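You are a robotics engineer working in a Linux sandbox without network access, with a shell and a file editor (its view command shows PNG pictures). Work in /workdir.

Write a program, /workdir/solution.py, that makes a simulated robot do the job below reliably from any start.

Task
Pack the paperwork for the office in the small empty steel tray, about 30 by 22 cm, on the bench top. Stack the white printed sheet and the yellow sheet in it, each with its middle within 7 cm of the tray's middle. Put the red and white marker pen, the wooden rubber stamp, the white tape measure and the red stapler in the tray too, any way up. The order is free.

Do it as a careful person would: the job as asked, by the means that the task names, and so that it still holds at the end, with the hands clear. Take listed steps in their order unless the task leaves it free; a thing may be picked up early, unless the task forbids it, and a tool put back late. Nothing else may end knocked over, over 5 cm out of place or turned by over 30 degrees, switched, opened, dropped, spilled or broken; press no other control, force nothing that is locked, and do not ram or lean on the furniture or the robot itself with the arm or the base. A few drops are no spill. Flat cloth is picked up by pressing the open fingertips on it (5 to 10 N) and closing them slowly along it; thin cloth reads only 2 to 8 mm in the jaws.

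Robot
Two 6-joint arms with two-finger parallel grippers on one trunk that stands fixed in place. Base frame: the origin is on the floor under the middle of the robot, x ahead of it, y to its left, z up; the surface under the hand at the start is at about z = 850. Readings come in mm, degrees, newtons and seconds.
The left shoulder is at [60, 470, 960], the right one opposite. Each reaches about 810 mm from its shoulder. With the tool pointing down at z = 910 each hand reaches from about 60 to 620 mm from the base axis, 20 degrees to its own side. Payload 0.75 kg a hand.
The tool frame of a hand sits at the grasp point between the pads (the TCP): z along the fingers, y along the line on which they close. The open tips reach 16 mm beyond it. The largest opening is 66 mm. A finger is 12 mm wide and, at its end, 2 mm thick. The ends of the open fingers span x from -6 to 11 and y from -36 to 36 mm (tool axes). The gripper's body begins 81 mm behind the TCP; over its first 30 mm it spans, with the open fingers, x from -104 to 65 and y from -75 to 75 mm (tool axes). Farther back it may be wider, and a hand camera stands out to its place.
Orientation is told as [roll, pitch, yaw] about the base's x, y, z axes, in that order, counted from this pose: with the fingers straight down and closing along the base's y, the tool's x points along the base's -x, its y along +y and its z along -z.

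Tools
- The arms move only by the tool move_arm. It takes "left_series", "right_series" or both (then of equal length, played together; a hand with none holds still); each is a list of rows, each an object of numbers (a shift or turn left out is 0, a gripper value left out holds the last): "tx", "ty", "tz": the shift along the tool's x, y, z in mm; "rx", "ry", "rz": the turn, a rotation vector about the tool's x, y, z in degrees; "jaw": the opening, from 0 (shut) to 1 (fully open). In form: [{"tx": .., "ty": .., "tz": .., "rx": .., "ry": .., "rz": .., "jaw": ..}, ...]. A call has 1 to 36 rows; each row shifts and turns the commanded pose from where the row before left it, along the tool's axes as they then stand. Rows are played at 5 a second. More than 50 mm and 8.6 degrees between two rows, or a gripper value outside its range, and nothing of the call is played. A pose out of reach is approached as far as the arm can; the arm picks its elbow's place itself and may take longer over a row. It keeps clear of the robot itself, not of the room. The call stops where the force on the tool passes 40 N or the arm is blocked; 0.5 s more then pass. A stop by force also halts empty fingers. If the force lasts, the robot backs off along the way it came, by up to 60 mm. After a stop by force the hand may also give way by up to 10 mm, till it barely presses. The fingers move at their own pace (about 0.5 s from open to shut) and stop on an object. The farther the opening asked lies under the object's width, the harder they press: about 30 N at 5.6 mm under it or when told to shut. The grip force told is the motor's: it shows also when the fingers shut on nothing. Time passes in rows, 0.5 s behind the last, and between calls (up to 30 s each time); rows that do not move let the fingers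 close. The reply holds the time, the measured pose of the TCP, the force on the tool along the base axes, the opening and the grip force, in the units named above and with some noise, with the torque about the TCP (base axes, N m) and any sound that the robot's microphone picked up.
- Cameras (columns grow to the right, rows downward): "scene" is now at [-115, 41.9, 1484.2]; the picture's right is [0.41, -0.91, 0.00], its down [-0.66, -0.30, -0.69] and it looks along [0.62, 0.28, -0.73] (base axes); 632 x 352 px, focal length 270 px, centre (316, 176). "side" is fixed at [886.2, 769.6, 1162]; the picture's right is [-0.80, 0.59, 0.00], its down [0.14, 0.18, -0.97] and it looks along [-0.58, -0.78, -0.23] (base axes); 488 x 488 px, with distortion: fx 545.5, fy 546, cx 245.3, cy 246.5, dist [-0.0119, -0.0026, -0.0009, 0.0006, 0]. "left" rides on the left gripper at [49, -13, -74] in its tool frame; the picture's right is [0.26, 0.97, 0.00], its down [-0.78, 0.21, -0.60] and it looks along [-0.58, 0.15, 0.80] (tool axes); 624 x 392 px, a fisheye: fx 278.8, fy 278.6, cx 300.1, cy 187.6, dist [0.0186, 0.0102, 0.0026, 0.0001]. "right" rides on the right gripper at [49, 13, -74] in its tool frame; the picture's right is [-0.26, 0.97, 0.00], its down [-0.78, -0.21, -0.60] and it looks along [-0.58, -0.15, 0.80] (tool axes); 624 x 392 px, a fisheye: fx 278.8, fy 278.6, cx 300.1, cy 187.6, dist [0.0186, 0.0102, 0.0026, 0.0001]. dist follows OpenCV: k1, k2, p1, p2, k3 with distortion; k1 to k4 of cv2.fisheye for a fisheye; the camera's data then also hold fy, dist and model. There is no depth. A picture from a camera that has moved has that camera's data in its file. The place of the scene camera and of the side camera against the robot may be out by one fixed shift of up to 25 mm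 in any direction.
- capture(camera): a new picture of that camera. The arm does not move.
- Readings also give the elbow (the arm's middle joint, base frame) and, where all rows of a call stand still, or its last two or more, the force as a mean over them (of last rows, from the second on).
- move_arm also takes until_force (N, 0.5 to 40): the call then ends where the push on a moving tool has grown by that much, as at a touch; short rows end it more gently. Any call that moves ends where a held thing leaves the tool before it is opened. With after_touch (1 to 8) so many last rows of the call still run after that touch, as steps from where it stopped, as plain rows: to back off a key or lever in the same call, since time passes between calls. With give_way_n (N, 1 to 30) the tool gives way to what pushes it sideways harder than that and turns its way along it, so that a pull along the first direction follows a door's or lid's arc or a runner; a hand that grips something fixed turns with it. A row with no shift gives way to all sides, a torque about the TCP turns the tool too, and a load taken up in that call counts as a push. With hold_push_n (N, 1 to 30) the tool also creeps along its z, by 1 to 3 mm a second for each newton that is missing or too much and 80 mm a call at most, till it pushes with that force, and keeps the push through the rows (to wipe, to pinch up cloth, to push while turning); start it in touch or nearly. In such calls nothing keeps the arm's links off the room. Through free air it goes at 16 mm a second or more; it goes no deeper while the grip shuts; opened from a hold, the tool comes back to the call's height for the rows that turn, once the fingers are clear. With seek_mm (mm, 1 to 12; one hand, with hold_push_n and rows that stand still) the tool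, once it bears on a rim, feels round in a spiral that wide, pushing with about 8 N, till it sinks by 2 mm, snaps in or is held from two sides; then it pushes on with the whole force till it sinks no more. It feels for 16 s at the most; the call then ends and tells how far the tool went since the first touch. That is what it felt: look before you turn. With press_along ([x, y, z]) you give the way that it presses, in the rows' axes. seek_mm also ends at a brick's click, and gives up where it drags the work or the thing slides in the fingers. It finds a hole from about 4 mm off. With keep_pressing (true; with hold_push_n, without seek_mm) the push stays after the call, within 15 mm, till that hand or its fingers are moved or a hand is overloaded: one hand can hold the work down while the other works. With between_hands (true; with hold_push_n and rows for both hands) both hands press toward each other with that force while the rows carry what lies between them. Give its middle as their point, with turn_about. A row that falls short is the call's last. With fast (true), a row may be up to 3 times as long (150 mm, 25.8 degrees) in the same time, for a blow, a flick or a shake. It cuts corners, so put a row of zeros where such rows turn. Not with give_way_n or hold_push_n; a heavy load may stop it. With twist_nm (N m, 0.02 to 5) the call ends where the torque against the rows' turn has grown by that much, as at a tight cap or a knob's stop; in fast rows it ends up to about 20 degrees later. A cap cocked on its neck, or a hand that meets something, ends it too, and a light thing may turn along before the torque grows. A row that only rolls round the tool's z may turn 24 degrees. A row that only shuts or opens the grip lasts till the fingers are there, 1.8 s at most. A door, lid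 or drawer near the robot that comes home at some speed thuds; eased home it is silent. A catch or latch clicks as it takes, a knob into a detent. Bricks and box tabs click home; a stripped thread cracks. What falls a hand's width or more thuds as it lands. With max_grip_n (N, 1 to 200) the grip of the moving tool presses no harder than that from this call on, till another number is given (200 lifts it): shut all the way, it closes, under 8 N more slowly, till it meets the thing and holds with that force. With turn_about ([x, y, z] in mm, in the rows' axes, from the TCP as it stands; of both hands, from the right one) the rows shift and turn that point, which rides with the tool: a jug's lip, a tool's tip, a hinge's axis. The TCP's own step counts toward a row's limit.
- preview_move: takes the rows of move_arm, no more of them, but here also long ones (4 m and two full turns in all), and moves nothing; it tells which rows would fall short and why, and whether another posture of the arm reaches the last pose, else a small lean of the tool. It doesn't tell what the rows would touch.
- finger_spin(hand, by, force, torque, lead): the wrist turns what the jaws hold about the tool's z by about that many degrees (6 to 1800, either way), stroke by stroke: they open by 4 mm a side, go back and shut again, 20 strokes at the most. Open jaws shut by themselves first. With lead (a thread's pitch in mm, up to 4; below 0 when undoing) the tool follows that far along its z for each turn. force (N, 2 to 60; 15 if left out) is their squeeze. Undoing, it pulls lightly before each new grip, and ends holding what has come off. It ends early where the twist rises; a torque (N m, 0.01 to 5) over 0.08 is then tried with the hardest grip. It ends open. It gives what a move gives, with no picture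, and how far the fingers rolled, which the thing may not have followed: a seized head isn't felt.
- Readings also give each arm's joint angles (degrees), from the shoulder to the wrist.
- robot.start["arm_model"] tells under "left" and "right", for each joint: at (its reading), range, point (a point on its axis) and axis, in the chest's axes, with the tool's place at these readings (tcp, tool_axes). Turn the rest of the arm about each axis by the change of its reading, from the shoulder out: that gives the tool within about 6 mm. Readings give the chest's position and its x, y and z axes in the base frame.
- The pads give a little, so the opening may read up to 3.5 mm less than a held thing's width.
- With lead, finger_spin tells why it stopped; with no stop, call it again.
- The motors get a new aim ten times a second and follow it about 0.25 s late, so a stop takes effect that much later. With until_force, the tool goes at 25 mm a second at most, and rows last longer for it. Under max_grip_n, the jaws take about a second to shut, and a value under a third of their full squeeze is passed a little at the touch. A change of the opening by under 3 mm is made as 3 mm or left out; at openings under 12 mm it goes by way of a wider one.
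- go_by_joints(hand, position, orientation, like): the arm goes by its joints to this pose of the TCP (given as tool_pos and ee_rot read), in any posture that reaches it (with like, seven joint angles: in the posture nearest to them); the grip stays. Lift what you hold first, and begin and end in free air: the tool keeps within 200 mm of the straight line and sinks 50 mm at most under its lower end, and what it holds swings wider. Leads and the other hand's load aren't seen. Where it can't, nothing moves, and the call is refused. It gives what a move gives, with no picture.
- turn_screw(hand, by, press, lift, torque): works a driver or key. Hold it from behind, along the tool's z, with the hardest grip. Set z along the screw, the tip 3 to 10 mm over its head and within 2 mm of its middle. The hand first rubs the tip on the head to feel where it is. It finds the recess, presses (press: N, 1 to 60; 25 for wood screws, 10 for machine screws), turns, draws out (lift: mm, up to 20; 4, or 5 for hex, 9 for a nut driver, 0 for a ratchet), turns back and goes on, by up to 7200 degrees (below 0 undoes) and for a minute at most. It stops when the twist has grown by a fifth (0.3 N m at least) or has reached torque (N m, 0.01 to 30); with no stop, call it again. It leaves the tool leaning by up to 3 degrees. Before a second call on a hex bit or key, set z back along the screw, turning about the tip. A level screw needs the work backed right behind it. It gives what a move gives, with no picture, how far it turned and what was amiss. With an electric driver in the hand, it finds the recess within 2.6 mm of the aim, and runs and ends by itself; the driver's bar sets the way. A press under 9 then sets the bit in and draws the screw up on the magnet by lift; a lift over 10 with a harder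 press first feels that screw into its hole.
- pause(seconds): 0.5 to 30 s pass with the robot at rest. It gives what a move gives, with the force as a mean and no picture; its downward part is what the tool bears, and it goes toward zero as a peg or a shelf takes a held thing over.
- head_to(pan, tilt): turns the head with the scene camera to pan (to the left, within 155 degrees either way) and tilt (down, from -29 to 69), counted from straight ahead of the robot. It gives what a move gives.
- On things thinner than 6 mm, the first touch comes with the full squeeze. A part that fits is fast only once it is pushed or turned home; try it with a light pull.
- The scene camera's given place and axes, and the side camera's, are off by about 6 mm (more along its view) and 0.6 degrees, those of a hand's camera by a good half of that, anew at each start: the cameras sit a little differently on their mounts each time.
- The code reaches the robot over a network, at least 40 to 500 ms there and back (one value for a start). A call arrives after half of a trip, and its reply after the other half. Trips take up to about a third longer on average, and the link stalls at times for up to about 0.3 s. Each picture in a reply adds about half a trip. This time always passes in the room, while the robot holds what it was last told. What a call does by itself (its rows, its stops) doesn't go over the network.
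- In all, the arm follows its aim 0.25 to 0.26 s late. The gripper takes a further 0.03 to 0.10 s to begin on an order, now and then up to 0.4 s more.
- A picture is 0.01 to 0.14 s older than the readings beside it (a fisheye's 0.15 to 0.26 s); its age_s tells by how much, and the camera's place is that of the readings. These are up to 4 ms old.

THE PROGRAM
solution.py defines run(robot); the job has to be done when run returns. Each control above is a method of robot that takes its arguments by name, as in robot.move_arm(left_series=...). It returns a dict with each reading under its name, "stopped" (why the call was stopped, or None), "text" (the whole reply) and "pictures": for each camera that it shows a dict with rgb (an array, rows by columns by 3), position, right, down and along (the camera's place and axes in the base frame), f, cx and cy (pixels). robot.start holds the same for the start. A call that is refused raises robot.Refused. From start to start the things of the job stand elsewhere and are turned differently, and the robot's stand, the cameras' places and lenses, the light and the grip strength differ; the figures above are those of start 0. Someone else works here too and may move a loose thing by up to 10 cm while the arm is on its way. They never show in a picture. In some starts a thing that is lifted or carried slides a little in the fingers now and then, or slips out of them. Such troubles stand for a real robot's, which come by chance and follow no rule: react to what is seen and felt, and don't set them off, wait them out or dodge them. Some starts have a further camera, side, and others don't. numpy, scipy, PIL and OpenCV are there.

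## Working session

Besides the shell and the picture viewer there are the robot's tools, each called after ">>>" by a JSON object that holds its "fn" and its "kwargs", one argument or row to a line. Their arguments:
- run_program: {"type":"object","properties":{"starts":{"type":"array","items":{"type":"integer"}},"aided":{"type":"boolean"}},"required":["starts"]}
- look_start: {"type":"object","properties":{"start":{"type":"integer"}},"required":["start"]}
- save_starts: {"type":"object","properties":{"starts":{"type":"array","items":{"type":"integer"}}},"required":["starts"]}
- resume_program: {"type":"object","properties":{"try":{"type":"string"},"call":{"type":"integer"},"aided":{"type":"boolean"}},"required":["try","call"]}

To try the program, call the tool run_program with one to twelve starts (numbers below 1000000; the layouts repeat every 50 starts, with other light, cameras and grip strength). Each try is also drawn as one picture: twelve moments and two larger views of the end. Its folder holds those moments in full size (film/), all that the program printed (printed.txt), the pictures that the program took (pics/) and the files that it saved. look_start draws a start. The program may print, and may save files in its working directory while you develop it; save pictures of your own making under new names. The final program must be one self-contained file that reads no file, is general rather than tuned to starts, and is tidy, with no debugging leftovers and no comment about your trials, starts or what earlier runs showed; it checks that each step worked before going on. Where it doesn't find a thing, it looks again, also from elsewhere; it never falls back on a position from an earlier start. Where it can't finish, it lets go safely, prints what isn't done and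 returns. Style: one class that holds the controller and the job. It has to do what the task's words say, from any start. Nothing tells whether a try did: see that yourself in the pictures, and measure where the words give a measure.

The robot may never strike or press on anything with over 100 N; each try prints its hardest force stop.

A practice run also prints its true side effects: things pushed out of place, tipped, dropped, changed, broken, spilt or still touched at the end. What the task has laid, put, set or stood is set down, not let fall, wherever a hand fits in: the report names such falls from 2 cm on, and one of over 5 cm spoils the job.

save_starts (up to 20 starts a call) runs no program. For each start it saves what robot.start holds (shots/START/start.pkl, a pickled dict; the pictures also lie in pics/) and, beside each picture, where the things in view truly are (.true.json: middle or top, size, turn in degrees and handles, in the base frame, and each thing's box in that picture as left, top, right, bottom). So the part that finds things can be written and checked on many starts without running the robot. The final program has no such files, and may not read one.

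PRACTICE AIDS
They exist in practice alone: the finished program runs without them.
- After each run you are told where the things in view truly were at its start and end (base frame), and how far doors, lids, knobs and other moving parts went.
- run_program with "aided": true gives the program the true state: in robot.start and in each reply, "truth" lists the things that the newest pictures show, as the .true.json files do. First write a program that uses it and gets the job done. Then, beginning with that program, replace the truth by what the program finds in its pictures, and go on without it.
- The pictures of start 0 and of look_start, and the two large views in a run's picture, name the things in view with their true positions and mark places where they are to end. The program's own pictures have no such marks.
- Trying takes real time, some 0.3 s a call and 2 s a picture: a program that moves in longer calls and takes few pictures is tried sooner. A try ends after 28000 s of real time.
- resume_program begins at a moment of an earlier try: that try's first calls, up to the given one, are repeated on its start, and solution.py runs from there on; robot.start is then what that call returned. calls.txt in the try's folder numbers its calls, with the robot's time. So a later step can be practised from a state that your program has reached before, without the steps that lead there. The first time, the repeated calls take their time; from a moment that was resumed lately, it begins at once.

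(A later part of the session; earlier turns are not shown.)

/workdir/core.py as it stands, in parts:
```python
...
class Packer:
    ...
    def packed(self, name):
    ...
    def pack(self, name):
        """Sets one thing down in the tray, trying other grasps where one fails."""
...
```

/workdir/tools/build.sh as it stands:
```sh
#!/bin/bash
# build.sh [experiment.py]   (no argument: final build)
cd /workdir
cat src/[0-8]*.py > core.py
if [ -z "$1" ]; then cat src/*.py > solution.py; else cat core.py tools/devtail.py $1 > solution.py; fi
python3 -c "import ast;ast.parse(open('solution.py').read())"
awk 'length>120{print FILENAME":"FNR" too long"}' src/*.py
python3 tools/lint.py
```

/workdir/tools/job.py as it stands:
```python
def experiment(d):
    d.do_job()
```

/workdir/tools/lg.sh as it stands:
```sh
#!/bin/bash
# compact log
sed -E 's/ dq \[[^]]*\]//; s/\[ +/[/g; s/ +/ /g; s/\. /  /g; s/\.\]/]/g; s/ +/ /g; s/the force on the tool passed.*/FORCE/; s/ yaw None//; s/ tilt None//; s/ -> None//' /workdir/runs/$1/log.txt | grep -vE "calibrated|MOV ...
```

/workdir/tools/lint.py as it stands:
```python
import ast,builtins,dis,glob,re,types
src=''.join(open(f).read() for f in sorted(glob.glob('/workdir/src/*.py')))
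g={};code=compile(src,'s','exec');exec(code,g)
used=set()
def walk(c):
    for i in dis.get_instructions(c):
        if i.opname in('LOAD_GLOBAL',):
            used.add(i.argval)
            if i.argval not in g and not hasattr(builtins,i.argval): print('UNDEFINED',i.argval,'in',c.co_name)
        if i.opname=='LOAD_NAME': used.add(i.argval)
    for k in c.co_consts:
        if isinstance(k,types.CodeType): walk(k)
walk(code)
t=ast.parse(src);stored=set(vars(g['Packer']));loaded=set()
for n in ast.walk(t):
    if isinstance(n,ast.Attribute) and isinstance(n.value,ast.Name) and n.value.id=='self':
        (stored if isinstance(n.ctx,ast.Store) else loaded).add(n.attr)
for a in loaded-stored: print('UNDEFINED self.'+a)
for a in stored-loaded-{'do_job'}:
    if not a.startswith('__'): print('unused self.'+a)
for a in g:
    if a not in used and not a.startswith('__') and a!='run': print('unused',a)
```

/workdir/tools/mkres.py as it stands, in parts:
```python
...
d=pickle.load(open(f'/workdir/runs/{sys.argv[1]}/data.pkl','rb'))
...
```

```bash
cd /workdir && for r in 027_start57 029_start67; do tools/lg.sh $r 150 | grep -B4 -A3 -E "lifted False|delivered False" | head -12; echo; done; for r in 025_start30 035_start80 036_start80 037_start130 038_start130 027_start55; do echo $r; tools/lg.sh $r 130 | sed -n '/PLAN tape/,/PLAN marker/p' | sed -n '/held/,/lifted/p'; done
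```

```text
[149 312s v43] confirm stapler True [586 -232] yaw 73 att 0 score 0.80 | truth d [-4 4] z 866.0 yaw 74.0 tilt 0 shift [1.5 -1.5] [2 0]
[151 316s v43] down True right at [587 -232.5 894.6] err [0.5 -0.1 1.6] [0.2 -0.1 -0.3] F [5.4, 1.5, 5.9] w 65.6 0.1
[154 319s v44] held True right at [586.5 -232.6 894 ] err [0 -0.2 1 ] [0.1 -0.2 0 ] F [-7.1, -2.1, 3.6] w 34.9 32.2
 !! call 155 move_arm {'stopped': 'stopped in row 7 (right hand): the held thing left the tool; the commanded pose is now the measured one'}
[155 322s v44] lifted False right at [585.9 -232.3 954.6] err [0 0 0] [0 0 0] F [-2.4, -1.3, -1.0] w 0.0 25.7
[155 322s v44] delivered False right at [585.9 -232.3 954.6] err [0 0 0] [0 0 0] F [-2.4, -1.3, -1.0] w 0.0 25.7
[164 339s v47] spot stapler True [585 -236] yaw 71 att 0 score 0.81 | truth d [-7 6] z 866.0 yaw 71.0 tilt 0
[164 339s v47] PLAN stapler right [-35 0 0] 1.36 True [342 140] 378 4s
[168 352s v48] confirm stapler True [585 -238] yaw 70 att 0 score 0.79 | truth d [-7 4] z 866.0 yaw 71.0 tilt 0 shift [0 -1.5] [0 -2]

[114 225s v35] confirm tape measure True [520 240] yaw 177 att 0 score 0.74 | truth d [2 -2] z 883.0 yaw 180.0 tilt 1 shift [-1.5 -1.5] [0 0]
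[116 228s v35] down True left at [523.1 239.1 902.3] err [0.2 -1 4.3] [-0.3 -0.6 -0.3] F [2.4, -0.1, 4.7] w 65.7 0.0
[119 232s v36] held True left at [522.8 238.6 901.4] err [-0.2 -1.5 3.4] [-0.2 -0.5 -0.1] F [3.5, -2.2, 6.6] w 31.6 32.1
 !! call 120 move_arm {'stopped': 'stopped in row 7 (left hand): the held thing left the tool; the commanded pose is now the measured one'}
[120 234s v36] lifted False left at [523.5 240.7 969.1] err [0 0 0] [0 0 0] F [4.5, -1.2, 2.3] w 0.0 25.7
[120 234s v36] delivered False left at [523.5 240.7 969.1] err [0 0 0] [0 0 0] F [4.5, -1.2, 2.3] w 0.0 25.7
[131 256s v39] spot tape measure True [498 246] yaw 183 att 0 score 0.73 | truth d [3 -1] z 883.0 yaw -176.0 tilt 1
[131 256s v39] PLAN tape measure left [0 0 0] 0.0 True [414 93] -16 3s
[135 274s v40] confirm tape measure True [498 246] yaw 183 att 0 score 0.76 | truth d [3 -1] z 883.0 yaw -176.0 tilt 1 shift [0 0] [0 0]

025_start30
[124 296s v40] held True left at [753.6 229.8 908 ] err [1.8 -0.3 -0.5] [0.4 -0.1 -0.3] F [-24.2, 14.1, 2.8] w 33.1 17.9
 !! call 125 move_arm {'stopped': 'stopped in row 6 (left hand): FORCE
 !! call 126 move_arm {'stopped': 'stopped in row 7 (left hand): FORCE
[128 305s v40] hauled left at [724.2 221 910.8] err [0.4 4.6 2.3] [0.4 -0.3 -0.2] F [25.7, -12.5, -5.5] w 31.5 20.1
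[129 307s v40] lifted True left at [715.5 239.1 963.6] err [0 0 0] [0 0 0] F [24.1, -12.8, -8.4] w 31.5 19.6
035_start80
[114 283s v36] held True left at [753.7 230.7 907.7] err [0.8 1 -0.8] [0.8 -0.1 0.1] F [-21.5, 12.0, 2.4] w 32.1 26.6
 !! call 115 move_arm {'stopped': 'stopped in row 6 (left hand): FORCE
 !! call 116 move_arm {'stopped': 'stopped in row 4 (left hand): FORCE
[118 292s v36] hauled left at [727.1 216.5 907.8] err [2.2 0.4 -0.7] [-0 -0.2 -0.3] F [30.8, -17.1, -5.1] w 31.8 25.8
 !! call 119 move_arm {'stopped': 'stopped in row 5 (left hand): FORCE
 !! call 120 move_arm {'stopped': 'stopped in row 4 (left hand): FORCE
[122 300s v36] hauled left at [700.6 204.7 909 ] err [4.2 1.3 0.6] [-0.1 -0.5 0.1] F [25.2, -13.1, -6.6] w 31.6 25.3
[123 303s v36] lifted True left at [685.8 227.6 988.2] err [0 0 0] [0 0 0] F [21.8, -14.4, -6.9] w 31.6 24.9
036_start80
[112 273s v36] held True left at [752.1 231.7 909.8] err [0.8 1 1.3] [0.5 -0.1 0.2] F [10.8, -5.7, 5.2] w 33.2 28.4
 !! call 113 move_arm {'stopped': 'stopped in row 6 (left hand): FORCE
 !! call 114 move_arm {'stopped': 'stopped in row 4 (left hand): FORCE
[116 282s v36] hauled left at [725.8 216.5 909.1] err [2.5 -0.6 0.7] [0.1 -0.3 -0.4] F [30.1, -16.6, -6.0] w 31.8 24.5
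[117 285s v36] lifted True left at [709.9 245.9 1021 ] err [0 0 0] [0 0 0] F [6.6, -3.3, -10.5] w 31.8 24.2
037_start130
[114 244s v36] held True left at [752.7 227.8 907.1] err [1.3 -3 -1.4] [-0.2 -0.5 -0.5] F [-12.6, 7.1, 3.6] w 31.9 32.0
 !! call 115 move_arm {'stopped': 'stopped in row 6 (left hand): FORCE
 !! call 116 move_arm {'stopped': 'stopped in row 4 (left hand): FORCE
[118 252s v36] hauled left at [724.5 216.1 908.3] err [1.2 -1.1 -0.2] [0.1 -0.3 -0.4] F [28.7, -16.0, -7.5] w 31.6 30.8
[119 255s v36] lifted True left at [708.3 249 1037.2] err [0 0 0] [0 0 0] F [4.1, -2.3, -11.5] w 31.6 31.8
038_start130
[118 248s v40] held True left at [752.8 228.5 911.7] err [1.5 -2.4 3.3] [-0.1 -0.7 -0.2] F [-9.7, 5.6, 3.2] w 32.2 31.8
 !! call 119 move_arm {'stopped': 'stopped in row 6 (left hand): FORCE
 !! call 120 move_arm {'stopped': 'stopped in row 4 (left hand): FORCE
[122 256s v40] hauled left at [726.5 215.4 912.5] err [3.2 -1.8 4 ] [0.1 -0.8 -0.7] F [27.6, -14.9, -5.9] w 31.6 29.2
[123 259s v40] lifted True left at [710.5 250.7 1037.9] err [0 0 0] [0 0 0] F [2.9, -1.4, -11.6] w 31.6 30.0
027_start55
[128 275s v43] held True left at [751 210.6 917.8] err [2.7 -2.9 9.1] [-0.3 -1.1 -0.4] F [-9.5, 5.4, 3.4] w 34.6 32.8
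 !! call 129 move_arm {'stopped': 'stopped in row 7 (left hand): FORCE
 !! call 130 move_arm {'stopped': 'stopped in row 4 (left hand): FORCE
[132 284s v43] hauled left at [726.4 210.1 921.7] err [3.2 0.8 13.1] [0.1 -1.2 -0.3] F [24.8, -13.1, -6.8] w 32.2 31.2
[133 286s v43] lifted True left at [723.2 218 980.8] err [0 0 0] [0 0 0] F [2.9, -1.8, -11.8] w 32.2 31.5
```

```bash
cd /workdir; for r in 038_start80 038_start130; do tools/lg.sh $r 150 | sed -n '/PLAN white/,/PLAN yellow/p' | head -22; done;  tools/lg.sh 038_start130 150 | sed -n '/PLAN marker/,$p' | head -40
```

```text
[63 114s v28] PLAN white sheet left [-45 0 0] 6.06 True [440 131] 275 2s
[68 157s v29] confirm white sheet True [408 -94] yaw 84 att 0 score 0.89 | truth d [-2 -4] z 850.0 open 1.0 top 851.0 shift [0 0] [0 0]
[70 163s v29] down True left at [406.6 -92.9 872.3] err [0.4 0.9 4.3] [0.1 -0.4 -0.4] F [-2.1, -0.9, 9.4] w 35.8 0.1
 >> call 72 MOVED cube test sheet [412.0, -91.0, 850.0] -> [412.0, -82.0, 851.0]
 !! call 72 move_arm {'stopped': 'stopped in row 6 (left hand): the held thing left the tool; the commanded pose is now the measured one'}
[75 174s v29] held True left at [408.4 -93.3 877.7] err [2.3 -0 6.6] [-0.3 -0.6 -0 ] F [1.9, -7.2, -6.8] w 1.3 28.8
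[76 177s v29] lifted True left at [396.6 -59.5 1030.2] err [0 0 0] [0 0 0] F [2.1, -2.5, -7.7] w 1.3 28.8
[78 184s v30] check tray False [437 150] yaw 358 att 0 score 0.17 | truth d [-3 0] z 872.0 yaw 0.0 tilt 0 shift [-3 3] [-4 8]
[81 192s v31] down True left at [439.2 131.4 884.3] err [-0.8 -1.4 -0.7] [0.1 -0.4 -0.5] F [1.9, 0.0, 5.1] w 1.3 29.0
[85 200s v32] spot white sheet False None
[91 216s v35] tint print 0.56 0.0
[91 216s v35] spot white sheet True [439 126] yaw 14 att 0 score 0.00 | truth d [-8 -9] z 857.0 open 0.96 top 878.0
[91 216s v35] PLAN yellow sheet left [0 0 0] 0.0 True [440 147] 267 2s
[63 94s v28] PLAN white sheet left [-45 0 0] 6.06 True [441 132] 275 2s
[68 135s v29] confirm white sheet True [411 -92] yaw 85 att 0 score 0.89 | truth d [1 -2] z 850.0 open 1.0 top 851.0 shift [3 1.5] [2 2]
[70 139s v29] down True left at [410.4 -93.7 872.1] err [1.2 -1.3 4.1] [-0.3 -0.3 0.2] F [-10.6, 27.1, 5.4] w 36.0 0.0
 !! call 72 move_arm {'stopped': 'stopped in row 3 (left hand): the held thing left the tool; the commanded pose is now the measured one'}
 >> call 75 MOVED cube test sheet [412.0, -85.0, 857.0] -> [414.0, -92.0, 856.0]
[75 148s v29] held True left at [412.3 -95 883.8] err [2.3 -2.1 12.1] [-0.8 -0.7 0.5] F [5.1, -17.0, -3.9] w 1.4 33.2
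[76 152s v29] lifted True left at [396 -60.8 1029.1] err [0 0 0] [0 0 0] F [3.7, -8.8, -6.2] w 1.4 33.2
[78 158s v30] check tray False [438 145] yaw 0 att 0 score 0.16 | truth d [-2 -5] z 872.0 yaw 0.0 tilt 0 shift [-3 -3] [-2 -12]
[81 164s v31] down True left at [439.6 133.1 886.3] err [-1.2 -0.7 1.3] [-0.1 0.2 -0.2] F [2.0, -0.3, 6.1] w 1.2 33.2
[85 171s v32] spot white sheet False None
[91 186s v35] tint print 0.7 0.0
[91 186s v35] spot white sheet True [437 131] yaw 10 att 0 score 0.00 | truth d [-3 -9] z 856.0 open 0.97 top 871.0
[91 186s v35] PLAN yellow sheet left [0 0 0] 0.0 True [441 148] 271 2s
[137 287s v45] PLAN marker right [35 0 0] 1.36 True [357 135] 364 2s
 >> call 140 MOVED marker pen [616.0, -259.0, 859.0] -> [601.0, -287.0, 859.0] yaw -95.0 -> -96.0 tilt 0
 >> call 141 MOVED marker pen [601.0, -287.0, 859.0] -> [571.0, -347.0, 859.0] yaw -96.0 -> -97.0 tilt 0
[142 307s v46] confirm marker False [605 -265] yaw 268 att 0 score 0.02 | truth d [34 82] z 859.0 yaw -97.0 tilt 0 shift [-9 0] [-46 -70]
[148 319s v49] spot marker True [568 -353] yaw 263 att 0 score 0.83 | truth d [-3 -6] z 859.0 yaw -97.0 tilt 0
[148 319s v49] PLAN marker right [35 0 0] 1.36 True [357 135] 367 2s
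[152 333s v50] confirm marker True [568 -354] yaw 263 att 0 score 0.80 | truth d [-3 -8] z 859.0 yaw -97.0 tilt 0 shift [0 -1.5] [0 0]
[154 336s v50] down True right at [567.4 -359.5 868.1] err [0 -0.1 0.2] [0 -0.2 0.2] F [1.6, 0.1, 4.7] w 47.0 0.0
[157 339s v51] held True right at [567 -359.9 865.6] err [-0.4 -0.5 -2.3] [-0.1 -0.1 -0.1] F [-9.7, 1.0, 2.1] w 15.4 33.4
[158 342s v51] lifted True right at [567.7 -360 980.3] err [0 0 0] [0 0 0] F [0.8, -1.1, -9.5] w 15.4 32.9
 >> call 162 MOVED delivery note [435.0, 145.0, 861.0] -> [440.0, 146.0, 866.0]
[162 353s v52] down True right at [356.4 130.8 871 ] err [-0.4 0.8 0.2] [-0 0.3 -0.3] F [7.0, 9.5, 6.6] w 15.4 33.5
[166 358s v53] confirm marker True [355 139] yaw 269 att 0 score 0.61 | truth d [-3 -2] z 864.0 yaw -91.0 tilt 89 shift [-1.5 4.5] [0 4]
[166 358s v53] PLAN stapler right [-45 24 0] 7.98 True [455 106] 371 2s
[172 370s v54] confirm stapler True [656 -50] yaw 168 att 0 score 0.77 | truth d [-3 -5] z 866.0 yaw 168.0 tilt 0 shift [0 0] [-10 2]
[174 374s v54] down True right at [628.7 -46.5 892.9] err [-0.6 0.1 0.2] [0.2 -0.1 0 ] F [-16.2, -16.4, 2.7] w 65.5 0.1
[177 377s v55] held True right at [629 -44.2 894.4] err [-0.4 2.3 1.6] [0.4 -0.2 0.2] F [-0.4, 0.5, 4.6] w 34.2 32.5
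[178 380s v55] lifted True right at [615.7 -87.2 955.4] err [0 0 0] [0 0 0] F [13.0, 12.9, -7.2] w 34.2 32.0
[180 384s v56] check tray False [440 146] yaw 359 att 0 score 0.27 | truth d [-0 -4] z 872.0 yaw 0.0 tilt 0 shift [-1.5 -1.5] [-2 -2]
 >> call 183 MOVED marker pen [355.0, 141.0, 865.0] -> [328.0, 143.0, 862.0] yaw -91.0 -> -88.0 tilt 54
[183 389s v57] down True right at [429.2 103 904.3] err [1.5 -1 8.6] [-0.1 -0.2 -0.5] F [-5.6, -16.3, 2.3] w 34.2 31.8
[187 394s v58] confirm stapler True [458 101] yaw 179 att 0 score 0.75 | truth d [-2 -3] z 873.0 yaw -179.0 tilt 4 shift [3 -4.5] [4 -4]
[187 394s v58] PLAN stamp right [-40 0 0] 1.78 True [329 163] 386 2s
[191 402s v59] confirm stamp True [331 -348] yaw 67 att 0 score 0.82 | truth d [-5 -4] z 889.0 yaw -113.0 tilt 0 shift [0 -1.5] [0 -2]
[193 406s v59] down True right at [330.8 -349 915 ] err [0.4 -0.3 -0.4] [-0.4 -0.2 -0.2] F [0.6, -1.6, 7.7] w 60.9 0.1
[196 409s v60] held True right at [331.1 -348.5 914.6] err [0.7 0.1 -0.8] [-0.1 -0.4 -0.1] F [0.5, 1.1, 1.8] w 29.6 31.9
[197 412s v60] lifted True right at [330 -345.2 1007.1] err [0 0 0] [0 0 0] F [3.0, 1.6, -10.1] w 29.6 31.6
[201 422s v61] down True right at [330.3 166.1 934.4] err [1.3 4.2 16 ] [1.6 -0.3 -0.4] F [6.8, 12.8, 13.6] w 29.0 29.6
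[205 428s v62] confirm stamp False [338 157] yaw 79 att 0 score 0.06 | truth d [-50 -2] z 872.0 yaw -83.0 tilt 86 shift [9 -6] [70 -44]
[214 450s v65] spot stamp False [390 156] yaw 96 att 90 score 0.48 | truth d [2 -3] z 872.0 yaw -83.0 tilt 86
```

```bash
cd /workdir && cat tools/mkres.py | cut -c1-200; cat exp/x6.py; sed -n 142,146p runs/037_start130/calls.txt
```

```text
"""mkres.py RUN -> tools/res.py: literal with the world of that run, for resume_program"""
import sys,pickle,zlib,base64
d=pickle.load(open(f'/workdir/runs/{sys.argv[1]}/data.pkl','rb'))
w=dict(d['world'],mount=d['mount'])
if len(sys.argv)>2: w['things']=[t for n,t in d['history'] if n<=int(sys.argv[2])][-1]
open('/workdir/tools/res.py','w').write(f'''
import zlib,base64
RES=pickle.loads(zlib.decompress(base64.b64decode({base64.b64encode(zlib.compress(pickle.dumps(w)))!r})))
def run(robot):
    robot.start.setdefault('pictures',{{}})
    for h in HANDS: robot.start['pictures'].setdefault(h,dict(position=np.zeros(3),right=[1,0,0],down=[0,1,0],along=[0,0,1]))
    d=Dev(robot);vars(d).update(RES);d.snapshot()
    for h in HANDS: d.goal[h]=d.joints(h)
    try: experiment(d)
    finally: d.dump()
''')
def experiment(d):
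    print([(n,d.packed(n)) for n in ITEMS], d.tray_margin(d.surface(d.things['marker'])).min())
    for n in SOLIDS: d.pack(n)
    print([(n,d.packed(n)) for n in ITEMS])
142 311.7 s capture
143 316.0 s move_arm
144 316.2 s capture
145 327.5 s move_arm
146 328.4 s go_by_joints
```

```bash
cd /workdir && python3 tools/mkres.py 037_start130 144 && cat > exp/x7.py <<'E'
def experiment(d):
    d.pack('marker')
    print(d.packed('marker'))
E
tools/build.sh "tools/res.py exp/x7.py"
```

```text
(no output)
```

>>> {"fn": "resume_program", "kwargs": {
  "try": "037_start130",
  "call": 144,
  "aided": true
}}

```text
start 130: the program ran to its end; ended at 372 s after 26 calls; force stops 3, the hardest at 40 N; side effects: none; picture: runs/039_start130/film.png
truly, at the start (base frame, mm): cube test sheet middle [410.0, -90.0, 850.0], its own corners [[493.0, 8.0, 850.0], [345.0, 21.0, 850.0], [327.0, -188.0, 850.0], [475.0, -201.0, 850.0]], 100% lying open; sample tray middle [440.0, 150.0, 872.0], turned 0.0 degrees; delivery note middle [410.0, 390.0, 850.0], its own corners [[471.0, 503.0, 850.0], [324.0, 485.0, 850.0], [349.0, 277.0, 850.0], [496.0, 295.0, 850.0]], 100% lying open; marker pen middle [616.0, -259.0, 859.0], turned -95.0 degrees; rubber stamp middle [336.0, -343.0, 889.0], turned -113.0 degrees; stapler middle [659.0, -45.0, 866.0], turned 168.0 degrees; tape measure middle [753.0, 235.0, 883.0], turned -139.0 degrees; stapler arm middle [658.0, -45.0, 891.0], turned to -0.0 degrees (shut 0.0, open 9.0); rebound hammer plunger middle [700.0, 268.0, 875.0], slid to -0.0 (shut 0.0, open 60.0); mould oil pot middle [730.0, 130.0, 872.0], turned -90.0 degrees
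truly, at the end (base frame, mm): cube test sheet middle [450.0, 154.0, 861.0], its own corners [[550.0, 85.0, 868.0], [543.0, 232.0, 854.0], [354.0, 225.0, 854.0], [357.0, 77.0, 856.0]], 93% lying open; sample tray middle [440.0, 150.0, 872.0], turned 0.0 degrees; delivery note middle [446.0, 145.0, 868.0], its own corners [[554.0, 101.0, 868.0], [516.0, 242.0, 855.0], [333.0, 183.0, 854.0], [384.0, 45.0, 868.0]], 90% lying open; marker pen middle [344.0, 155.0, 862.0], turned -107.0 degrees; rubber stamp middle [336.0, -343.0, 889.0], turned -113.0 degrees; stapler middle [659.0, -45.0, 866.0], turned 168.0 degrees; tape measure middle [516.0, 177.0, 888.0], turned -101.0 degrees; probe thermometer middle [340.0, -670.0, 860.0], turned -90.0 degrees; cover meter middle [450.0, -731.0, 893.0], turned -90.0 degrees; mould of fresh concrete middle [640.0, -550.0, 906.0], turned -90.0 degrees; rebound hammer plunger middle [698.0, 268.0, 875.0], slid to -0.0 (shut 0.0, open 60.0); stapler arm middle [658.0, -45.0, 891.0], turned to -0.0 degrees (shut 0.0, open 9.0); mould oil pot middle [730.0, 130.0, 872.0], turned -90.0 degrees; mould of fresh concrete middle [640.0, -720.0, 906.0], turned -90.0 degrees; bench scale tare button middle [744.0, -410.0, 914.0], slid to -0.0 (shut 0.0, open 2.0); concrete cube middle [400.0, -900.0, 900.0], turned -90.0 degrees
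truly, parts that move: stapler arm turns from 0 (shut) to 9 (open) degrees: -0 at the start, -0 to -0 on the way, -0 at the end; rebound hammer plunger slides from 0 (shut) to 60 (open) mm: -0 at the start, -0 to -0 on the way, -0 at the end; bench scale tare button slides from 0 (shut) to 2 (open) mm: -0 at the start, -0 to -0 on the way, -0 at the end; ultrasonic pulse tester sliding probe slides from 0 (shut) to 46 (open) mm: 0 at the start, 0 to 0 on the way, 0 at the end; ultrasonic pulse tester power switch turns from 0 (shut) to 60 (open) degrees: 0 at the start, 0 to 0 on the way, 0 at the end; ultrasonic pulse tester pulse button slides from 0 (shut) to 4 (open) mm: -0 at the start, -0 to -0 on the way, -0 at the end; cube height gauge jaw slides from 0 (shut) to 80 (open) mm: 0.3 at the start, 0.3 to 0.3 on the way, 0.3 at the end; tag printer lid turns from 0 (shut) to 85 (open) degrees: -0 at the start, -0 to -0 on the way, -0 at the end
True
```

```bash
cd /workdir && tools/lg.sh 039_start130 150 | head -14; tools/build.sh tools/job.py; cat tools/ev.sh
```

```text
[0 316s v-1] PLAN marker right [-40 0 -20] 47.19 True [371 135] 353 2s
[4 324s v0] confirm marker True [676 -345] yaw 278 att 0 score 0.69 | truth d [-4 -10] z 860.0 yaw -84.0 tilt 54 shift [-1.5 -3 ] [-2 -4]
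[6 327s v0] down True right at [669.9 -311.1 880.8] err [-0.7 0.4 10.4] [0.3 -0.3 0.5] F [-20.9, -2.8, 8.0] w 45.5 0.0
 >> call 7 MOVED marker pen [679.0, -335.0, 860.0] -> [670.0, -334.0, 860.0] yaw -84.0 -> -99.0 tilt 46
[9 330s v1] off centre 30 False
[9 330s v1] held True right at [671.5 -312 872.5] err [0.9 -0.4 2.1] [0.5 -0.5 -0 ] F [27.1, -1.0, 7.5] w 15.4 32.7
[10 333s v1] lifted True right at [658.5 -312 957.3] err [0 0 0] [0 0 0] F [0.6, 0.2, -9.2] w 15.4 33.0
 >> call 13 MOVED cube test sheet [453.0, 156.0, 869.0] -> [451.0, 155.0, 862.0]
 >> call 13 MOVED delivery note [449.0, 149.0, 887.0] -> [444.0, 147.0, 869.0]
[14 344s v2] down True right at [370.4 172.4 879.9] err [-0.4 3.8 6.5] [1 -0.5 0.4] F [8.0, 17.2, 9.6] w 15.4 33.8
[18 348s v3] confirm marker False [375 130] yaw 268 att 0 score 0.26 | truth d [31 -25] z 862.0 yaw -107.0 tilt 54 shift [4.5 -4.5] [-12 18]
 !! call 19 move_arm {'stopped': 'stopped in row 4 (right hand): FORCE
[26 371s v6] spot marker True [345 154] yaw 252 att 0 score 0.63 | truth d [1 -1] z 862.0 yaw -107.0 tilt 54
#!/bin/bash
# events of runs
for r in "$@"; do r=$(basename $r); echo "== $r"; /workdir/tools/lg.sh $r 150 | sed -E 's/\.0([],])/\1/g; s/ (>>|!!) call/ */; s/MOVED //; s/move_arm \{.stopped.: .//; s/; the commanded.*//' | grep -E "^ \*|False|haul|NOPLAN|TRAY|^\[[0-9]{3}.* spot|^\[[7-9][0-9] .* spot" | grep -vE "^ \* [0-9]+ (cube|deliv)" | head -${N:-12}; done
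```

>>> {"fn": "run_program", "kwargs": {
  "starts": [100,101,102,103,104,105],
  "aided": true
}}

```text
start 100: the program ran to its end; ended at 466 s after 200 calls; force stops 1, the hardest at 40 N; side effects: none; picture: runs/040_start100/film.png
truly, at the start (base frame, mm): cube test sheet middle [360.0, -40.0, 850.0], its own corners [[443.0, 58.0, 850.0], [295.0, 71.0, 850.0], [277.0, -138.0, 850.0], [425.0, -151.0, 850.0]], 100% lying open; sample tray middle [390.0, 200.0, 872.0], turned 0.0 degrees; delivery note middle [360.0, 440.0, 850.0], its own corners [[421.0, 553.0, 850.0], [274.0, 535.0, 850.0], [299.0, 327.0, 850.0], [446.0, 345.0, 850.0]], 100% lying open; marker pen middle [537.0, -186.0, 859.0], turned -43.0 degrees; rubber stamp middle [254.0, -65.0, 889.0], turned -82.0 degrees; stapler middle [551.0, -12.0, 866.0], turned 137.0 degrees; tape measure middle [591.0, 243.0, 883.0], turned -91.0 degrees; stapler arm middle [550.0, -11.0, 891.0], turned to -0.0 degrees (shut 0.0, open 9.0); rebound hammer plunger middle [650.0, 318.0, 875.0], slid to -0.0 (shut 0.0, open 60.0); mould oil pot middle [680.0, 180.0, 872.0], turned -90.0 degrees; rebound hammer middle [650.0, 470.0, 877.0], turned -90.0 degrees
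truly, at the end (base frame, mm): cube test sheet middle [410.0, 205.0, 857.0], its own corners [[326.0, 290.0, 876.0], [298.0, 148.0, 856.0], [506.0, 123.0, 854.0], [513.0, 271.0, 854.0]], 97% lying open; sample tray middle [383.0, 200.0, 872.0], turned 0.0 degrees; delivery note middle [411.0, 202.0, 860.0], its own corners [[514.0, 143.0, 854.0], [485.0, 289.0, 854.0], [319.0, 271.0, 870.0], [319.0, 126.0, 859.0]], 88% lying open; marker pen middle [276.0, 172.0, 863.0], turned 90.0 degrees; rubber stamp middle [500.0, 256.0, 893.0], turned -83.0 degrees; stapler middle [406.0, 167.0, 872.0], turned 150.0 degrees; tape measure middle [456.0, 225.0, 888.0], turned -69.0 degrees; probe thermometer middle [290.0, -620.0, 860.0], turned -90.0 degrees; cover meter middle [400.0, -681.0, 893.0], turned -90.0 degrees; mould of fresh concrete middle [590.0, -500.0, 906.0], turned -90.0 degrees; mould of fresh concrete middle [590.0, -670.0, 906.0], turned -90.0 degrees; rebound hammer middle [650.0, 470.0, 877.0], turned -90.0 degrees; concrete cube middle [350.0, -850.0, 900.0], turned -90.0 degrees; stapler arm middle [404.0, 167.0, 897.0], turned to -0.0 degrees (shut 0.0, open 9.0); duster middle [365.0, 865.0, 863.0], its own corners [[426.0, 937.0, 852.0], [437.0, 862.0, 856.0], [282.0, 823.0, 851.0], [316.0, 918.0, 851.0]], 36% lying open; rebound hammer plunger middle [650.0, 318.0, 875.0], slid to -0.0 (shut 0.0, open 60.0)
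truly, parts that move: stapler arm turns from 0 (shut) to 9 (open) degrees: -0 at the start, -0 to -0 on the way, -0 at the end; rebound hammer plunger slides from 0 (shut) to 60 (open) mm: -0 at the start, -0 to -0 on the way, -0 at the end; ultrasonic pulse tester sliding probe slides from 0 (shut) to 46 (open) mm: 0 at the start, 0 to 0 on the way, 0 at the end; bench scale tare button slides from 0 (shut) to 2 (open) mm: -0 at the start, -0 to -0 on the way, -0 at the end; ultrasonic pulse tester power switch turns from 0 (shut) to 60 (open) degrees: 0 at the start, 0 to 0 on the way, 0 at the end; ultrasonic pulse tester pulse button slides from 0 (shut) to 4 (open) mm: -0 at the start, -0 to -0 on the way, -0 at the end; cube height gauge jaw slides from 0 (shut) to 80 (open) mm: 0.3 at the start, 0.3 to 0.3 on the way, 0.3 at the end; tag printer print button slides from 0 (shut) to 4 (open) mm: -0 at the start, -0 to -0 on the way, -0 at the end
Everything is in the tray.

start 101: the program ran to its end; ended at 419 s after 182 calls; force stops 1, the hardest at 40 N; side effects: none; picture: runs/040_start101/film.png
truly, at the start (base frame, mm): cube test sheet middle [360.0, -40.0, 850.0], its own corners [[443.0, 58.0, 850.0], [295.0, 71.0, 850.0], [277.0, -138.0, 850.0], [425.0, -151.0, 850.0]], 100% lying open; sample tray middle [390.0, 200.0, 872.0], turned 0.0 degrees; delivery note middle [360.0, 440.0, 850.0], its own corners [[421.0, 553.0, 850.0], [274.0, 535.0, 850.0], [299.0, 327.0, 850.0], [446.0, 345.0, 850.0]], 100% lying open; marker pen middle [416.0, -230.0, 859.0], turned -136.0 degrees; rubber stamp middle [287.0, -229.0, 889.0], turned 79.0 degrees; stapler middle [607.0, -15.0, 866.0], turned -90.0 degrees; tape measure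 middle [552.0, 370.0, 883.0], turned 42.0 degrees; stapler arm middle [607.0, -17.0, 891.0], turned to -0.0 degrees (shut 0.0, open 9.0)
truly, at the end (base frame, mm): cube test sheet middle [408.0, 196.0, 856.0], its own corners [[303.0, 262.0, 861.0], [318.0, 115.0, 860.0], [504.0, 123.0, 854.0], [506.0, 271.0, 854.0]], 96% lying open; sample tray middle [390.0, 200.0, 872.0], turned 0.0 degrees; delivery note middle [405.0, 197.0, 860.0], its own corners [[505.0, 141.0, 854.0], [476.0, 286.0, 854.0], [306.0, 253.0, 860.0], [333.0, 108.0, 859.0]], 85% lying open; marker pen middle [291.0, 177.0, 863.0], turned -90.0 degrees; rubber stamp middle [489.0, 172.0, 894.0], turned -170.0 degrees; stapler middle [375.0, 221.0, 871.0], turned -92.0 degrees; tape measure middle [460.0, 242.0, 888.0], turned 33.0 degrees; probe thermometer middle [290.0, -620.0, 860.0], turned -90.0 degrees; cover meter middle [400.0, -681.0, 893.0], turned -90.0 degrees; mould of fresh concrete middle [590.0, -500.0, 906.0], turned -90.0 degrees; mould of fresh concrete middle [590.0, -670.0, 906.0], turned -90.0 degrees; stapler arm middle [373.0, 220.0, 896.0], turned to -0.0 degrees (shut 0.0, open 9.0); rebound hammer middle [650.0, 470.0, 877.0], turned -90.0 degrees; concrete cube middle [350.0, -850.0, 900.0], turned -90.0 degrees; bench scale tare button middle [694.0, -360.0, 914.0], slid to -0.0 (shut 0.0, open 2.0); rebound hammer plunger middle [650.0, 317.0, 875.0], slid to -0.0 (shut 0.0, open 60.0)
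truly, parts that move: stapler arm turns from 0 (shut) to 9 (open) degrees: -0 at the start, -0 to -0 on the way, -0 at the end; rebound hammer plunger slides from 0 (shut) to 60 (open) mm: -0 at the start, -0 to -0 on the way, -0 at the end; bench scale tare button slides from 0 (shut) to 2 (open) mm: -0 at the start, -0 to -0 on the way, -0 at the end; ultrasonic pulse tester sliding probe slides from 0 (shut) to 46 (open) mm: 0 at the start, 0 to 0 on the way, 0 at the end; ultrasonic pulse tester power switch turns from 0 (shut) to 60 (open) degrees: 0 at the start, 0 to 0 on the way, 0 at the end; ultrasonic pulse tester pulse button slides from 0 (shut) to 4 (open) mm: -0 at the start, -0 to -0 on the way, -0 at the end; cube height gauge jaw slides from 0 (shut) to 80 (open) mm: 0.3 at the start, 0.3 to 0.3 on the way, 0.3 at the end; tag printer print button slides from 0 (shut) to 4 (open) mm: -0 at the start, -0 to -0 on the way, -0 at the end
Everything is in the tray.

start 102: the program ran to its end; ended at 405 s after 185 calls; force stops 1, the hardest at 40 N; side effects: none; picture: runs/040_start102/film.png
truly, at the start (base frame, mm): cube test sheet middle [360.0, -40.0, 850.0], its own corners [[443.0, 58.0, 850.0], [295.0, 71.0, 850.0], [277.0, -138.0, 850.0], [425.0, -151.0, 850.0]], 100% lying open; sample tray middle [390.0, 200.0, 872.0], turned 0.0 degrees; delivery note middle [360.0, 440.0, 850.0], its own corners [[421.0, 553.0, 850.0], [274.0, 535.0, 850.0], [299.0, 327.0, 850.0], [446.0, 345.0, 850.0]], 100% lying open; marker pen middle [473.0, -265.0, 859.0], turned -47.0 degrees; rubber stamp middle [289.0, -179.0, 889.0], turned -1.0 degrees; stapler middle [530.0, -99.0, 866.0], turned -174.0 degrees; tape measure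 middle [596.0, 212.0, 883.0], turned 100.0 degrees; stapler arm middle [529.0, -99.0, 891.0], turned to -0.0 degrees (shut 0.0, open 9.0); rebound hammer plunger middle [650.0, 317.0, 875.0], slid to -0.0 (shut 0.0, open 60.0)
truly, at the end (base frame, mm): cube test sheet middle [411.0, 201.0, 855.0], its own corners [[326.0, 291.0, 854.0], [305.0, 145.0, 854.0], [484.0, 105.0, 854.0], [527.0, 247.0, 854.0]], 96% lying open; sample tray middle [390.0, 200.0, 872.0], turned 0.0 degrees; delivery note middle [407.0, 204.0, 860.0], its own corners [[508.0, 145.0, 854.0], [485.0, 291.0, 854.0], [307.0, 264.0, 855.0], [329.0, 118.0, 854.0]], 88% lying open; marker pen middle [301.0, 185.0, 863.0], turned -90.0 degrees; rubber stamp middle [488.0, 139.0, 893.0], turned 23.0 degrees; stapler middle [349.0, 187.0, 871.0], turned -90.0 degrees; tape measure middle [460.0, 242.0, 888.0], turned 105.0 degrees; probe thermometer middle [290.0, -620.0, 860.0], turned -90.0 degrees; cover meter middle [400.0, -681.0, 893.0], turned -90.0 degrees; mould of fresh concrete middle [590.0, -500.0, 906.0], turned -90.0 degrees; mould of fresh concrete middle [590.0, -670.0, 906.0], turned -90.0 degrees; rebound hammer middle [650.0, 470.0, 877.0], turned -90.0 degrees; stapler arm middle [349.0, 186.0, 896.0], turned to -0.0 degrees (shut 0.0, open 9.0); concrete cube middle [350.0, -850.0, 900.0], turned -90.0 degrees; duster middle [365.0, 865.0, 863.0], its own corners [[427.0, 937.0, 852.0], [438.0, 862.0, 856.0], [282.0, 823.0, 851.0], [316.0, 918.0, 851.0]], 36% lying open; rebound hammer plunger middle [650.0, 317.0, 875.0], slid to -0.0 (shut 0.0, open 60.0)
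truly, parts that move: stapler arm turns from 0 (shut) to 9 (open) degrees: -0 at the start, -0 to -0 on the way, -0 at the end; rebound hammer plunger slides from 0 (shut) to 60 (open) mm: -0 at the start, -0 to -0 on the way, -0 at the end; bench scale tare button slides from 0 (shut) to 2 (open) mm: -0 at the start, -0 to -0 on the way, -0 at the end; ultrasonic pulse tester sliding probe slides from 0 (shut) to 46 (open) mm: 0 at the start, 0 to 0 on the way, 0 at the end; ultrasonic pulse tester power switch turns from 0 (shut) to 60 (open) degrees: 0 at the start, 0 to 0 on the way, 0 at the end; ultrasonic pulse tester pulse button slides from 0 (shut) to 4 (open) mm: -0 at the start, -0 to -0 on the way, -0 at the end; cube height gauge jaw slides from 0 (shut) to 80 (open) mm: 0.3 at the start, 0.3 to 0.3 on the way, 0.3 at the end; tag printer print button slides from 0 (shut) to 4 (open) mm: -0 at the start, -0 to -0 on the way, -0 at the end
Everything is in the tray.

start 103: the program ran to its end; ended at 482 s after 205 calls; force stops 0; side effects: none; picture: runs/040_start103/film.png
truly, at the start (base frame, mm): cube test sheet middle [360.0, -90.0, 850.0], its own corners [[443.0, 8.0, 850.0], [295.0, 21.0, 850.0], [277.0, -188.0, 850.0], [425.0, -201.0, 850.0]], 100% lying open; sample tray middle [390.0, 150.0, 872.0], turned 0.0 degrees; delivery note middle [360.0, 390.0, 850.0], its own corners [[421.0, 503.0, 850.0], [274.0, 485.0, 850.0], [299.0, 277.0, 850.0], [446.0, 295.0, 850.0]], 100% lying open; marker pen middle [507.0, -277.0, 859.0], turned -118.0 degrees; rubber stamp middle [263.0, -362.0, 889.0], turned -67.0 degrees; stapler middle [523.0, -141.0, 866.0], turned -10.0 degrees; tape measure middle [490.0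, 330.0, 883.0], turned 55.0 degrees; stapler arm middle [524.0, -141.0, 891.0], turned to -0.0 degrees (shut 0.0, open 9.0); rebound hammer plunger middle [650.0, 267.0, 875.0], slid to -0.0 (shut 0.0, open 60.0); mould oil pot middle [680.0, 130.0, 872.0], turned -90.0 degrees
truly, at the end (base frame, mm): cube test sheet middle [347.0, 148.0, 856.0], its own corners [[252.0, 231.0, 854.0], [244.0, 83.0, 854.0], [431.0, 60.0, 854.0], [460.0, 205.0, 854.0]], 98% lying open; sample tray middle [390.0, 150.0, 872.0], turned 0.0 degrees; delivery note middle [365.0, 152.0, 859.0], its own corners [[463.0, 91.0, 854.0], [446.0, 238.0, 855.0], [263.0, 209.0, 857.0], [290.0, 64.0, 854.0]], 89% lying open; marker pen middle [277.0, 133.0, 862.0], turned -67.0 degrees; rubber stamp middle [486.0, 81.0, 893.0], turned 0.0 degrees; stapler middle [375.0, 138.0, 875.0], turned 80.0 degrees; tape measure middle [458.0, 176.0, 888.0], turned 30.0 degrees; probe thermometer middle [290.0, -670.0, 860.0], turned -90.0 degrees; mould of fresh concrete middle [590.0, -550.0, 906.0], turned -90.0 degrees; cover meter middle [400.0, -731.0, 893.0], turned -90.0 degrees; mould of fresh concrete middle [590.0, -720.0, 906.0], turned -90.0 degrees; rebound hammer middle [650.0, 420.0, 877.0], turned -90.0 degrees; duster middle [365.0, 815.0, 863.0], its own corners [[427.0, 887.0, 852.0], [437.0, 812.0, 856.0], [282.0, 773.0, 851.0], [316.0, 868.0, 851.0]], 36% lying open; stapler arm middle [382.0, 138.0, 900.0], turned to -0.0 degrees (shut 0.0, open 9.0); concrete cube middle [350.0, -900.0, 900.0], turned -90.0 degrees; rebound hammer plunger middle [650.0, 267.0, 875.0], slid to -0.0 (shut 0.0, open 60.0)
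truly, parts that move: stapler arm turns from 0 (shut) to 9 (open) degrees: -0 at the start, -0 to -0 on the way, -0 at the end; rebound hammer plunger slides from 0 (shut) to 60 (open) mm: -0 at the start, -0 to -0 on the way, -0 at the end; bench scale tare button slides from 0 (shut) to 2 (open) mm: -0 at the start, -0 to -0 on the way, -0 at the end; ultrasonic pulse tester sliding probe slides from 0 (shut) to 46 (open) mm: 0 at the start, 0 to 0 on the way, 0 at the end; ultrasonic pulse tester power switch turns from 0 (shut) to 60 (open) degrees: 0 at the start, 0 to 0 on the way, 0 at the end; ultrasonic pulse tester pulse button slides from 0 (shut) to 4 (open) mm: -0 at the start, -0 to -0 on the way, -0 at the end; cube height gauge jaw slides from 0 (shut) to 80 (open) mm: 0.3 at the start, 0.3 to 0.3 on the way, 0.3 at the end; tag printer lid turns from 0 (shut) to 85 (open) degrees: -0 at the start, -0 to -0 on the way, -0 at the end
Everything is in the tray.

start 104: the program ran to its end; ended at 419 s after 199 calls; force stops 0; side effects: none; picture: runs/040_start104/film.png
truly, at the start (base frame, mm): cube test sheet middle [360.0, -140.0, 850.0], its own corners [[443.0, -42.0, 850.0], [295.0, -29.0, 850.0], [277.0, -238.0, 850.0], [425.0, -251.0, 850.0]], 100% lying open; sample tray middle [390.0, 100.0, 872.0], turned 0.0 degrees; delivery note middle [360.0, 340.0, 850.0], its own corners [[421.0, 453.0, 850.0], [274.0, 435.0, 850.0], [299.0, 227.0, 850.0], [446.0, 245.0, 850.0]], 100% lying open; marker pen middle [434.0, -409.0, 859.0], turned 70.0 degrees; rubber stamp middle [301.0, -287.0, 889.0], turned 130.0 degrees; stapler middle [591.0, -146.0, 866.0], turned 116.0 degrees; tape measure middle [581.0, 188.0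, 883.0], turned -95.0 degrees; stapler arm middle [590.0, -145.0, 891.0], turned to -0.0 degrees (shut 0.0, open 9.0); rebound hammer plunger middle [650.0, 218.0, 875.0], slid to -0.0 (shut 0.0, open 60.0); mould oil pot middle [680.0, 80.0, 872.0], turned -90.0 degrees; rebound hammer middle [650.0, 370.0, 877.0], turned -90.0 degrees
truly, at the end (base frame, mm): cube test sheet middle [346.0, 102.0, 858.0], its own corners [[445.0, 23.0, 854.0], [446.0, 171.0, 855.0], [256.0, 186.0, 861.0], [243.0, 42.0, 874.0]], 96% lying open; sample tray middle [390.0, 100.0, 872.0], turned 0.0 degrees; delivery note middle [368.0, 107.0, 862.0], its own corners [[462.0, 41.0, 854.0], [453.0, 188.0, 858.0], [269.0, 170.0, 870.0], [285.0, 24.0, 854.0]], 87% lying open; marker pen middle [275.0, 97.0, 862.0], turned 106.0 degrees; rubber stamp middle [486.0, 59.0, 893.0], turned 132.0 degrees; stapler middle [388.0, 57.0, 873.0], turned 163.0 degrees; tape measure middle [461.0, 130.0, 888.0], turned -112.0 degrees; probe thermometer middle [290.0, -720.0, 860.0], turned -90.0 degrees; mould of fresh concrete middle [590.0, -600.0, 906.0], turned -90.0 degrees; duster middle [365.0, 765.0, 863.0], its own corners [[426.0, 837.0, 852.0], [437.0, 762.0, 856.0], [282.0, 723.0, 851.0], [316.0, 818.0, 851.0]], 36% lying open; cover meter middle [400.0, -781.0, 893.0], turned -90.0 degrees; rebound hammer middle [650.0, 370.0, 877.0], turned -90.0 degrees; bench scale tare button middle [694.0, -460.0, 914.0], slid to -0.0 (shut 0.0, open 2.0); mould of fresh concrete middle [590.0, -770.0, 906.0], turned -90.0 degrees
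truly, parts that move: stapler arm turns from 0 (shut) to 9 (open) degrees: -0 at the start, -0 to -0 on the way, -0 at the end; rebound hammer plunger slides from 0 (shut) to 60 (open) mm: -0 at the start, -0 to -0 on the way, -0 at the end; ultrasonic pulse tester sliding probe slides from 0 (shut) to 46 (open) mm: 0 at the start, 0 to 0 on the way, 0 at the end; bench scale tare button slides from 0 (shut) to 2 (open) mm: -0 at the start, -0 to -0 on the way, -0 at the end; ultrasonic pulse tester pulse button slides from 0 (shut) to 4 (open) mm: -0 at the start, -0 to -0 on the way, -0 at the end; ultrasonic pulse tester power switch turns from 0 (shut) to 60 (open) degrees: 0 at the start, 0 to 0 on the way, 0 at the end; cube height gauge jaw slides from 0 (shut) to 80 (open) mm: 0.3 at the start, 0.3 to 0.3 on the way, 0.3 at the end; tag printer lid turns from 0 (shut) to 85 (open) degrees: -0 at the start, -0 to -0 on the way, -0 at the end
Everything is in the tray.

start 105: the program ran to its end; ended at 409 s after 197 calls; force stops 4, the hardest at 40 N; side effects: none; picture: runs/040_start105/film.png
truly, at the start (base frame, mm): cube test sheet middle [410.0, -90.0, 850.0], its own corners [[493.0, 8.0, 850.0], [345.0, 21.0, 850.0], [327.0, -188.0, 850.0], [475.0, -201.0, 850.0]], 100% lying open; sample tray middle [440.0, 150.0, 872.0], turned 0.0 degrees; delivery note middle [410.0, 390.0, 850.0], its own corners [[471.0, 503.0, 850.0], [324.0, 485.0, 850.0], [349.0, 277.0, 850.0], [496.0, 295.0, 850.0]], 100% lying open; marker pen middle [581.0, -308.0, 859.0], turned 13.0 degrees; rubber stamp middle [338.0, -262.0, 889.0], turned -70.0 degrees; stapler middle [678.0, -137.0, 866.0], turned -172.0 degrees; tape measure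 middle [749.0, 216.0, 883.0], turned 28.0 degrees; rebound hammer plunger middle [700.0, 267.0, 875.0], slid to -0.0 (shut 0.0, open 60.0); mould oil pot middle [730.0, 130.0, 872.0], turned -90.0 degrees; rebound hammer middle [700.0, 420.0, 877.0], turned -90.0 degrees
truly, at the end (base frame, mm): cube test sheet middle [442.0, 130.0, 855.0], its own corners [[547.0, 56.0, 854.0], [547.0, 204.0, 854.0], [338.0, 205.0, 854.0], [337.0, 57.0, 854.0]], 100% lying open; sample tray middle [440.0, 150.0, 872.0], turned 0.0 degrees; delivery note middle [439.0, 151.0, 856.0], its own corners [[536.0, 78.0, 856.0], [534.0, 226.0, 854.0], [339.0, 221.0, 854.0], [345.0, 74.0, 855.0]], 95% lying open; marker pen middle [347.0, 118.0, 863.0], turned 64.0 degrees; rubber stamp middle [337.0, 192.0, 893.0], turned 76.0 degrees; stapler middle [424.0, 139.0, 873.0], turned -119.0 degrees; tape measure middle [520.0, 179.0, 888.0], turned 54.0 degrees; probe thermometer middle [340.0, -670.0, 860.0], turned -90.0 degrees; cover meter middle [450.0, -731.0, 893.0], turned -90.0 degrees; mould of fresh concrete middle [640.0, -550.0, 906.0], turned -90.0 degrees; duster middle [415.0, 815.0, 863.0], its own corners [[477.0, 887.0, 852.0], [487.0, 812.0, 856.0], [332.0, 773.0, 851.0], [366.0, 868.0, 851.0]], 36% lying open; mould of fresh concrete middle [640.0, -720.0, 906.0], turned -90.0 degrees; rebound hammer middle [700.0, 420.0, 877.0], turned -90.0 degrees; concrete cube middle [400.0, -900.0, 900.0], turned -90.0 degrees; stapler arm middle [422.0, 137.0, 898.0], turned to -0.0 degrees (shut 0.0, open 9.0); bench scale tare button middle [744.0, -410.0, 914.0], slid to -0.0 (shut 0.0, open 2.0)
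truly, parts that move: rebound hammer plunger slides from 0 (shut) to 60 (open) mm: -0 at the start, -0 to -0 on the way, -0 at the end; bench scale tare button slides from 0 (shut) to 2 (open) mm: -0 at the start, -0 to -0 on the way, -0 at the end; ultrasonic pulse tester sliding probe slides from 0 (shut) to 46 (open) mm: 0 at the start, 0 to 0 on the way, 0 at the end; stapler arm turns from 0 (shut) to 9 (open) degrees: -0 at the start, -0 to -0 on the way, -0 at the end; ultrasonic pulse tester power switch turns from 0 (shut) to 60 (open) degrees: 0 at the start, 0 to 0 on the way, 0 at the end; ultrasonic pulse tester pulse button slides from 0 (shut) to 4 (open) mm: -0 at the start, -0 to -0 on the way, -0 at the end; cube height gauge jaw slides from 0 (shut) to 80 (open) mm: 0.3 at the start, 0.3 to 0.3 on the way, 0.3 at the end; tag printer print button slides from 0 (shut) to 4 (open) mm: -0 at the start, -0 to -0 on the way, -0 at the end
Everything is in the tray.
```

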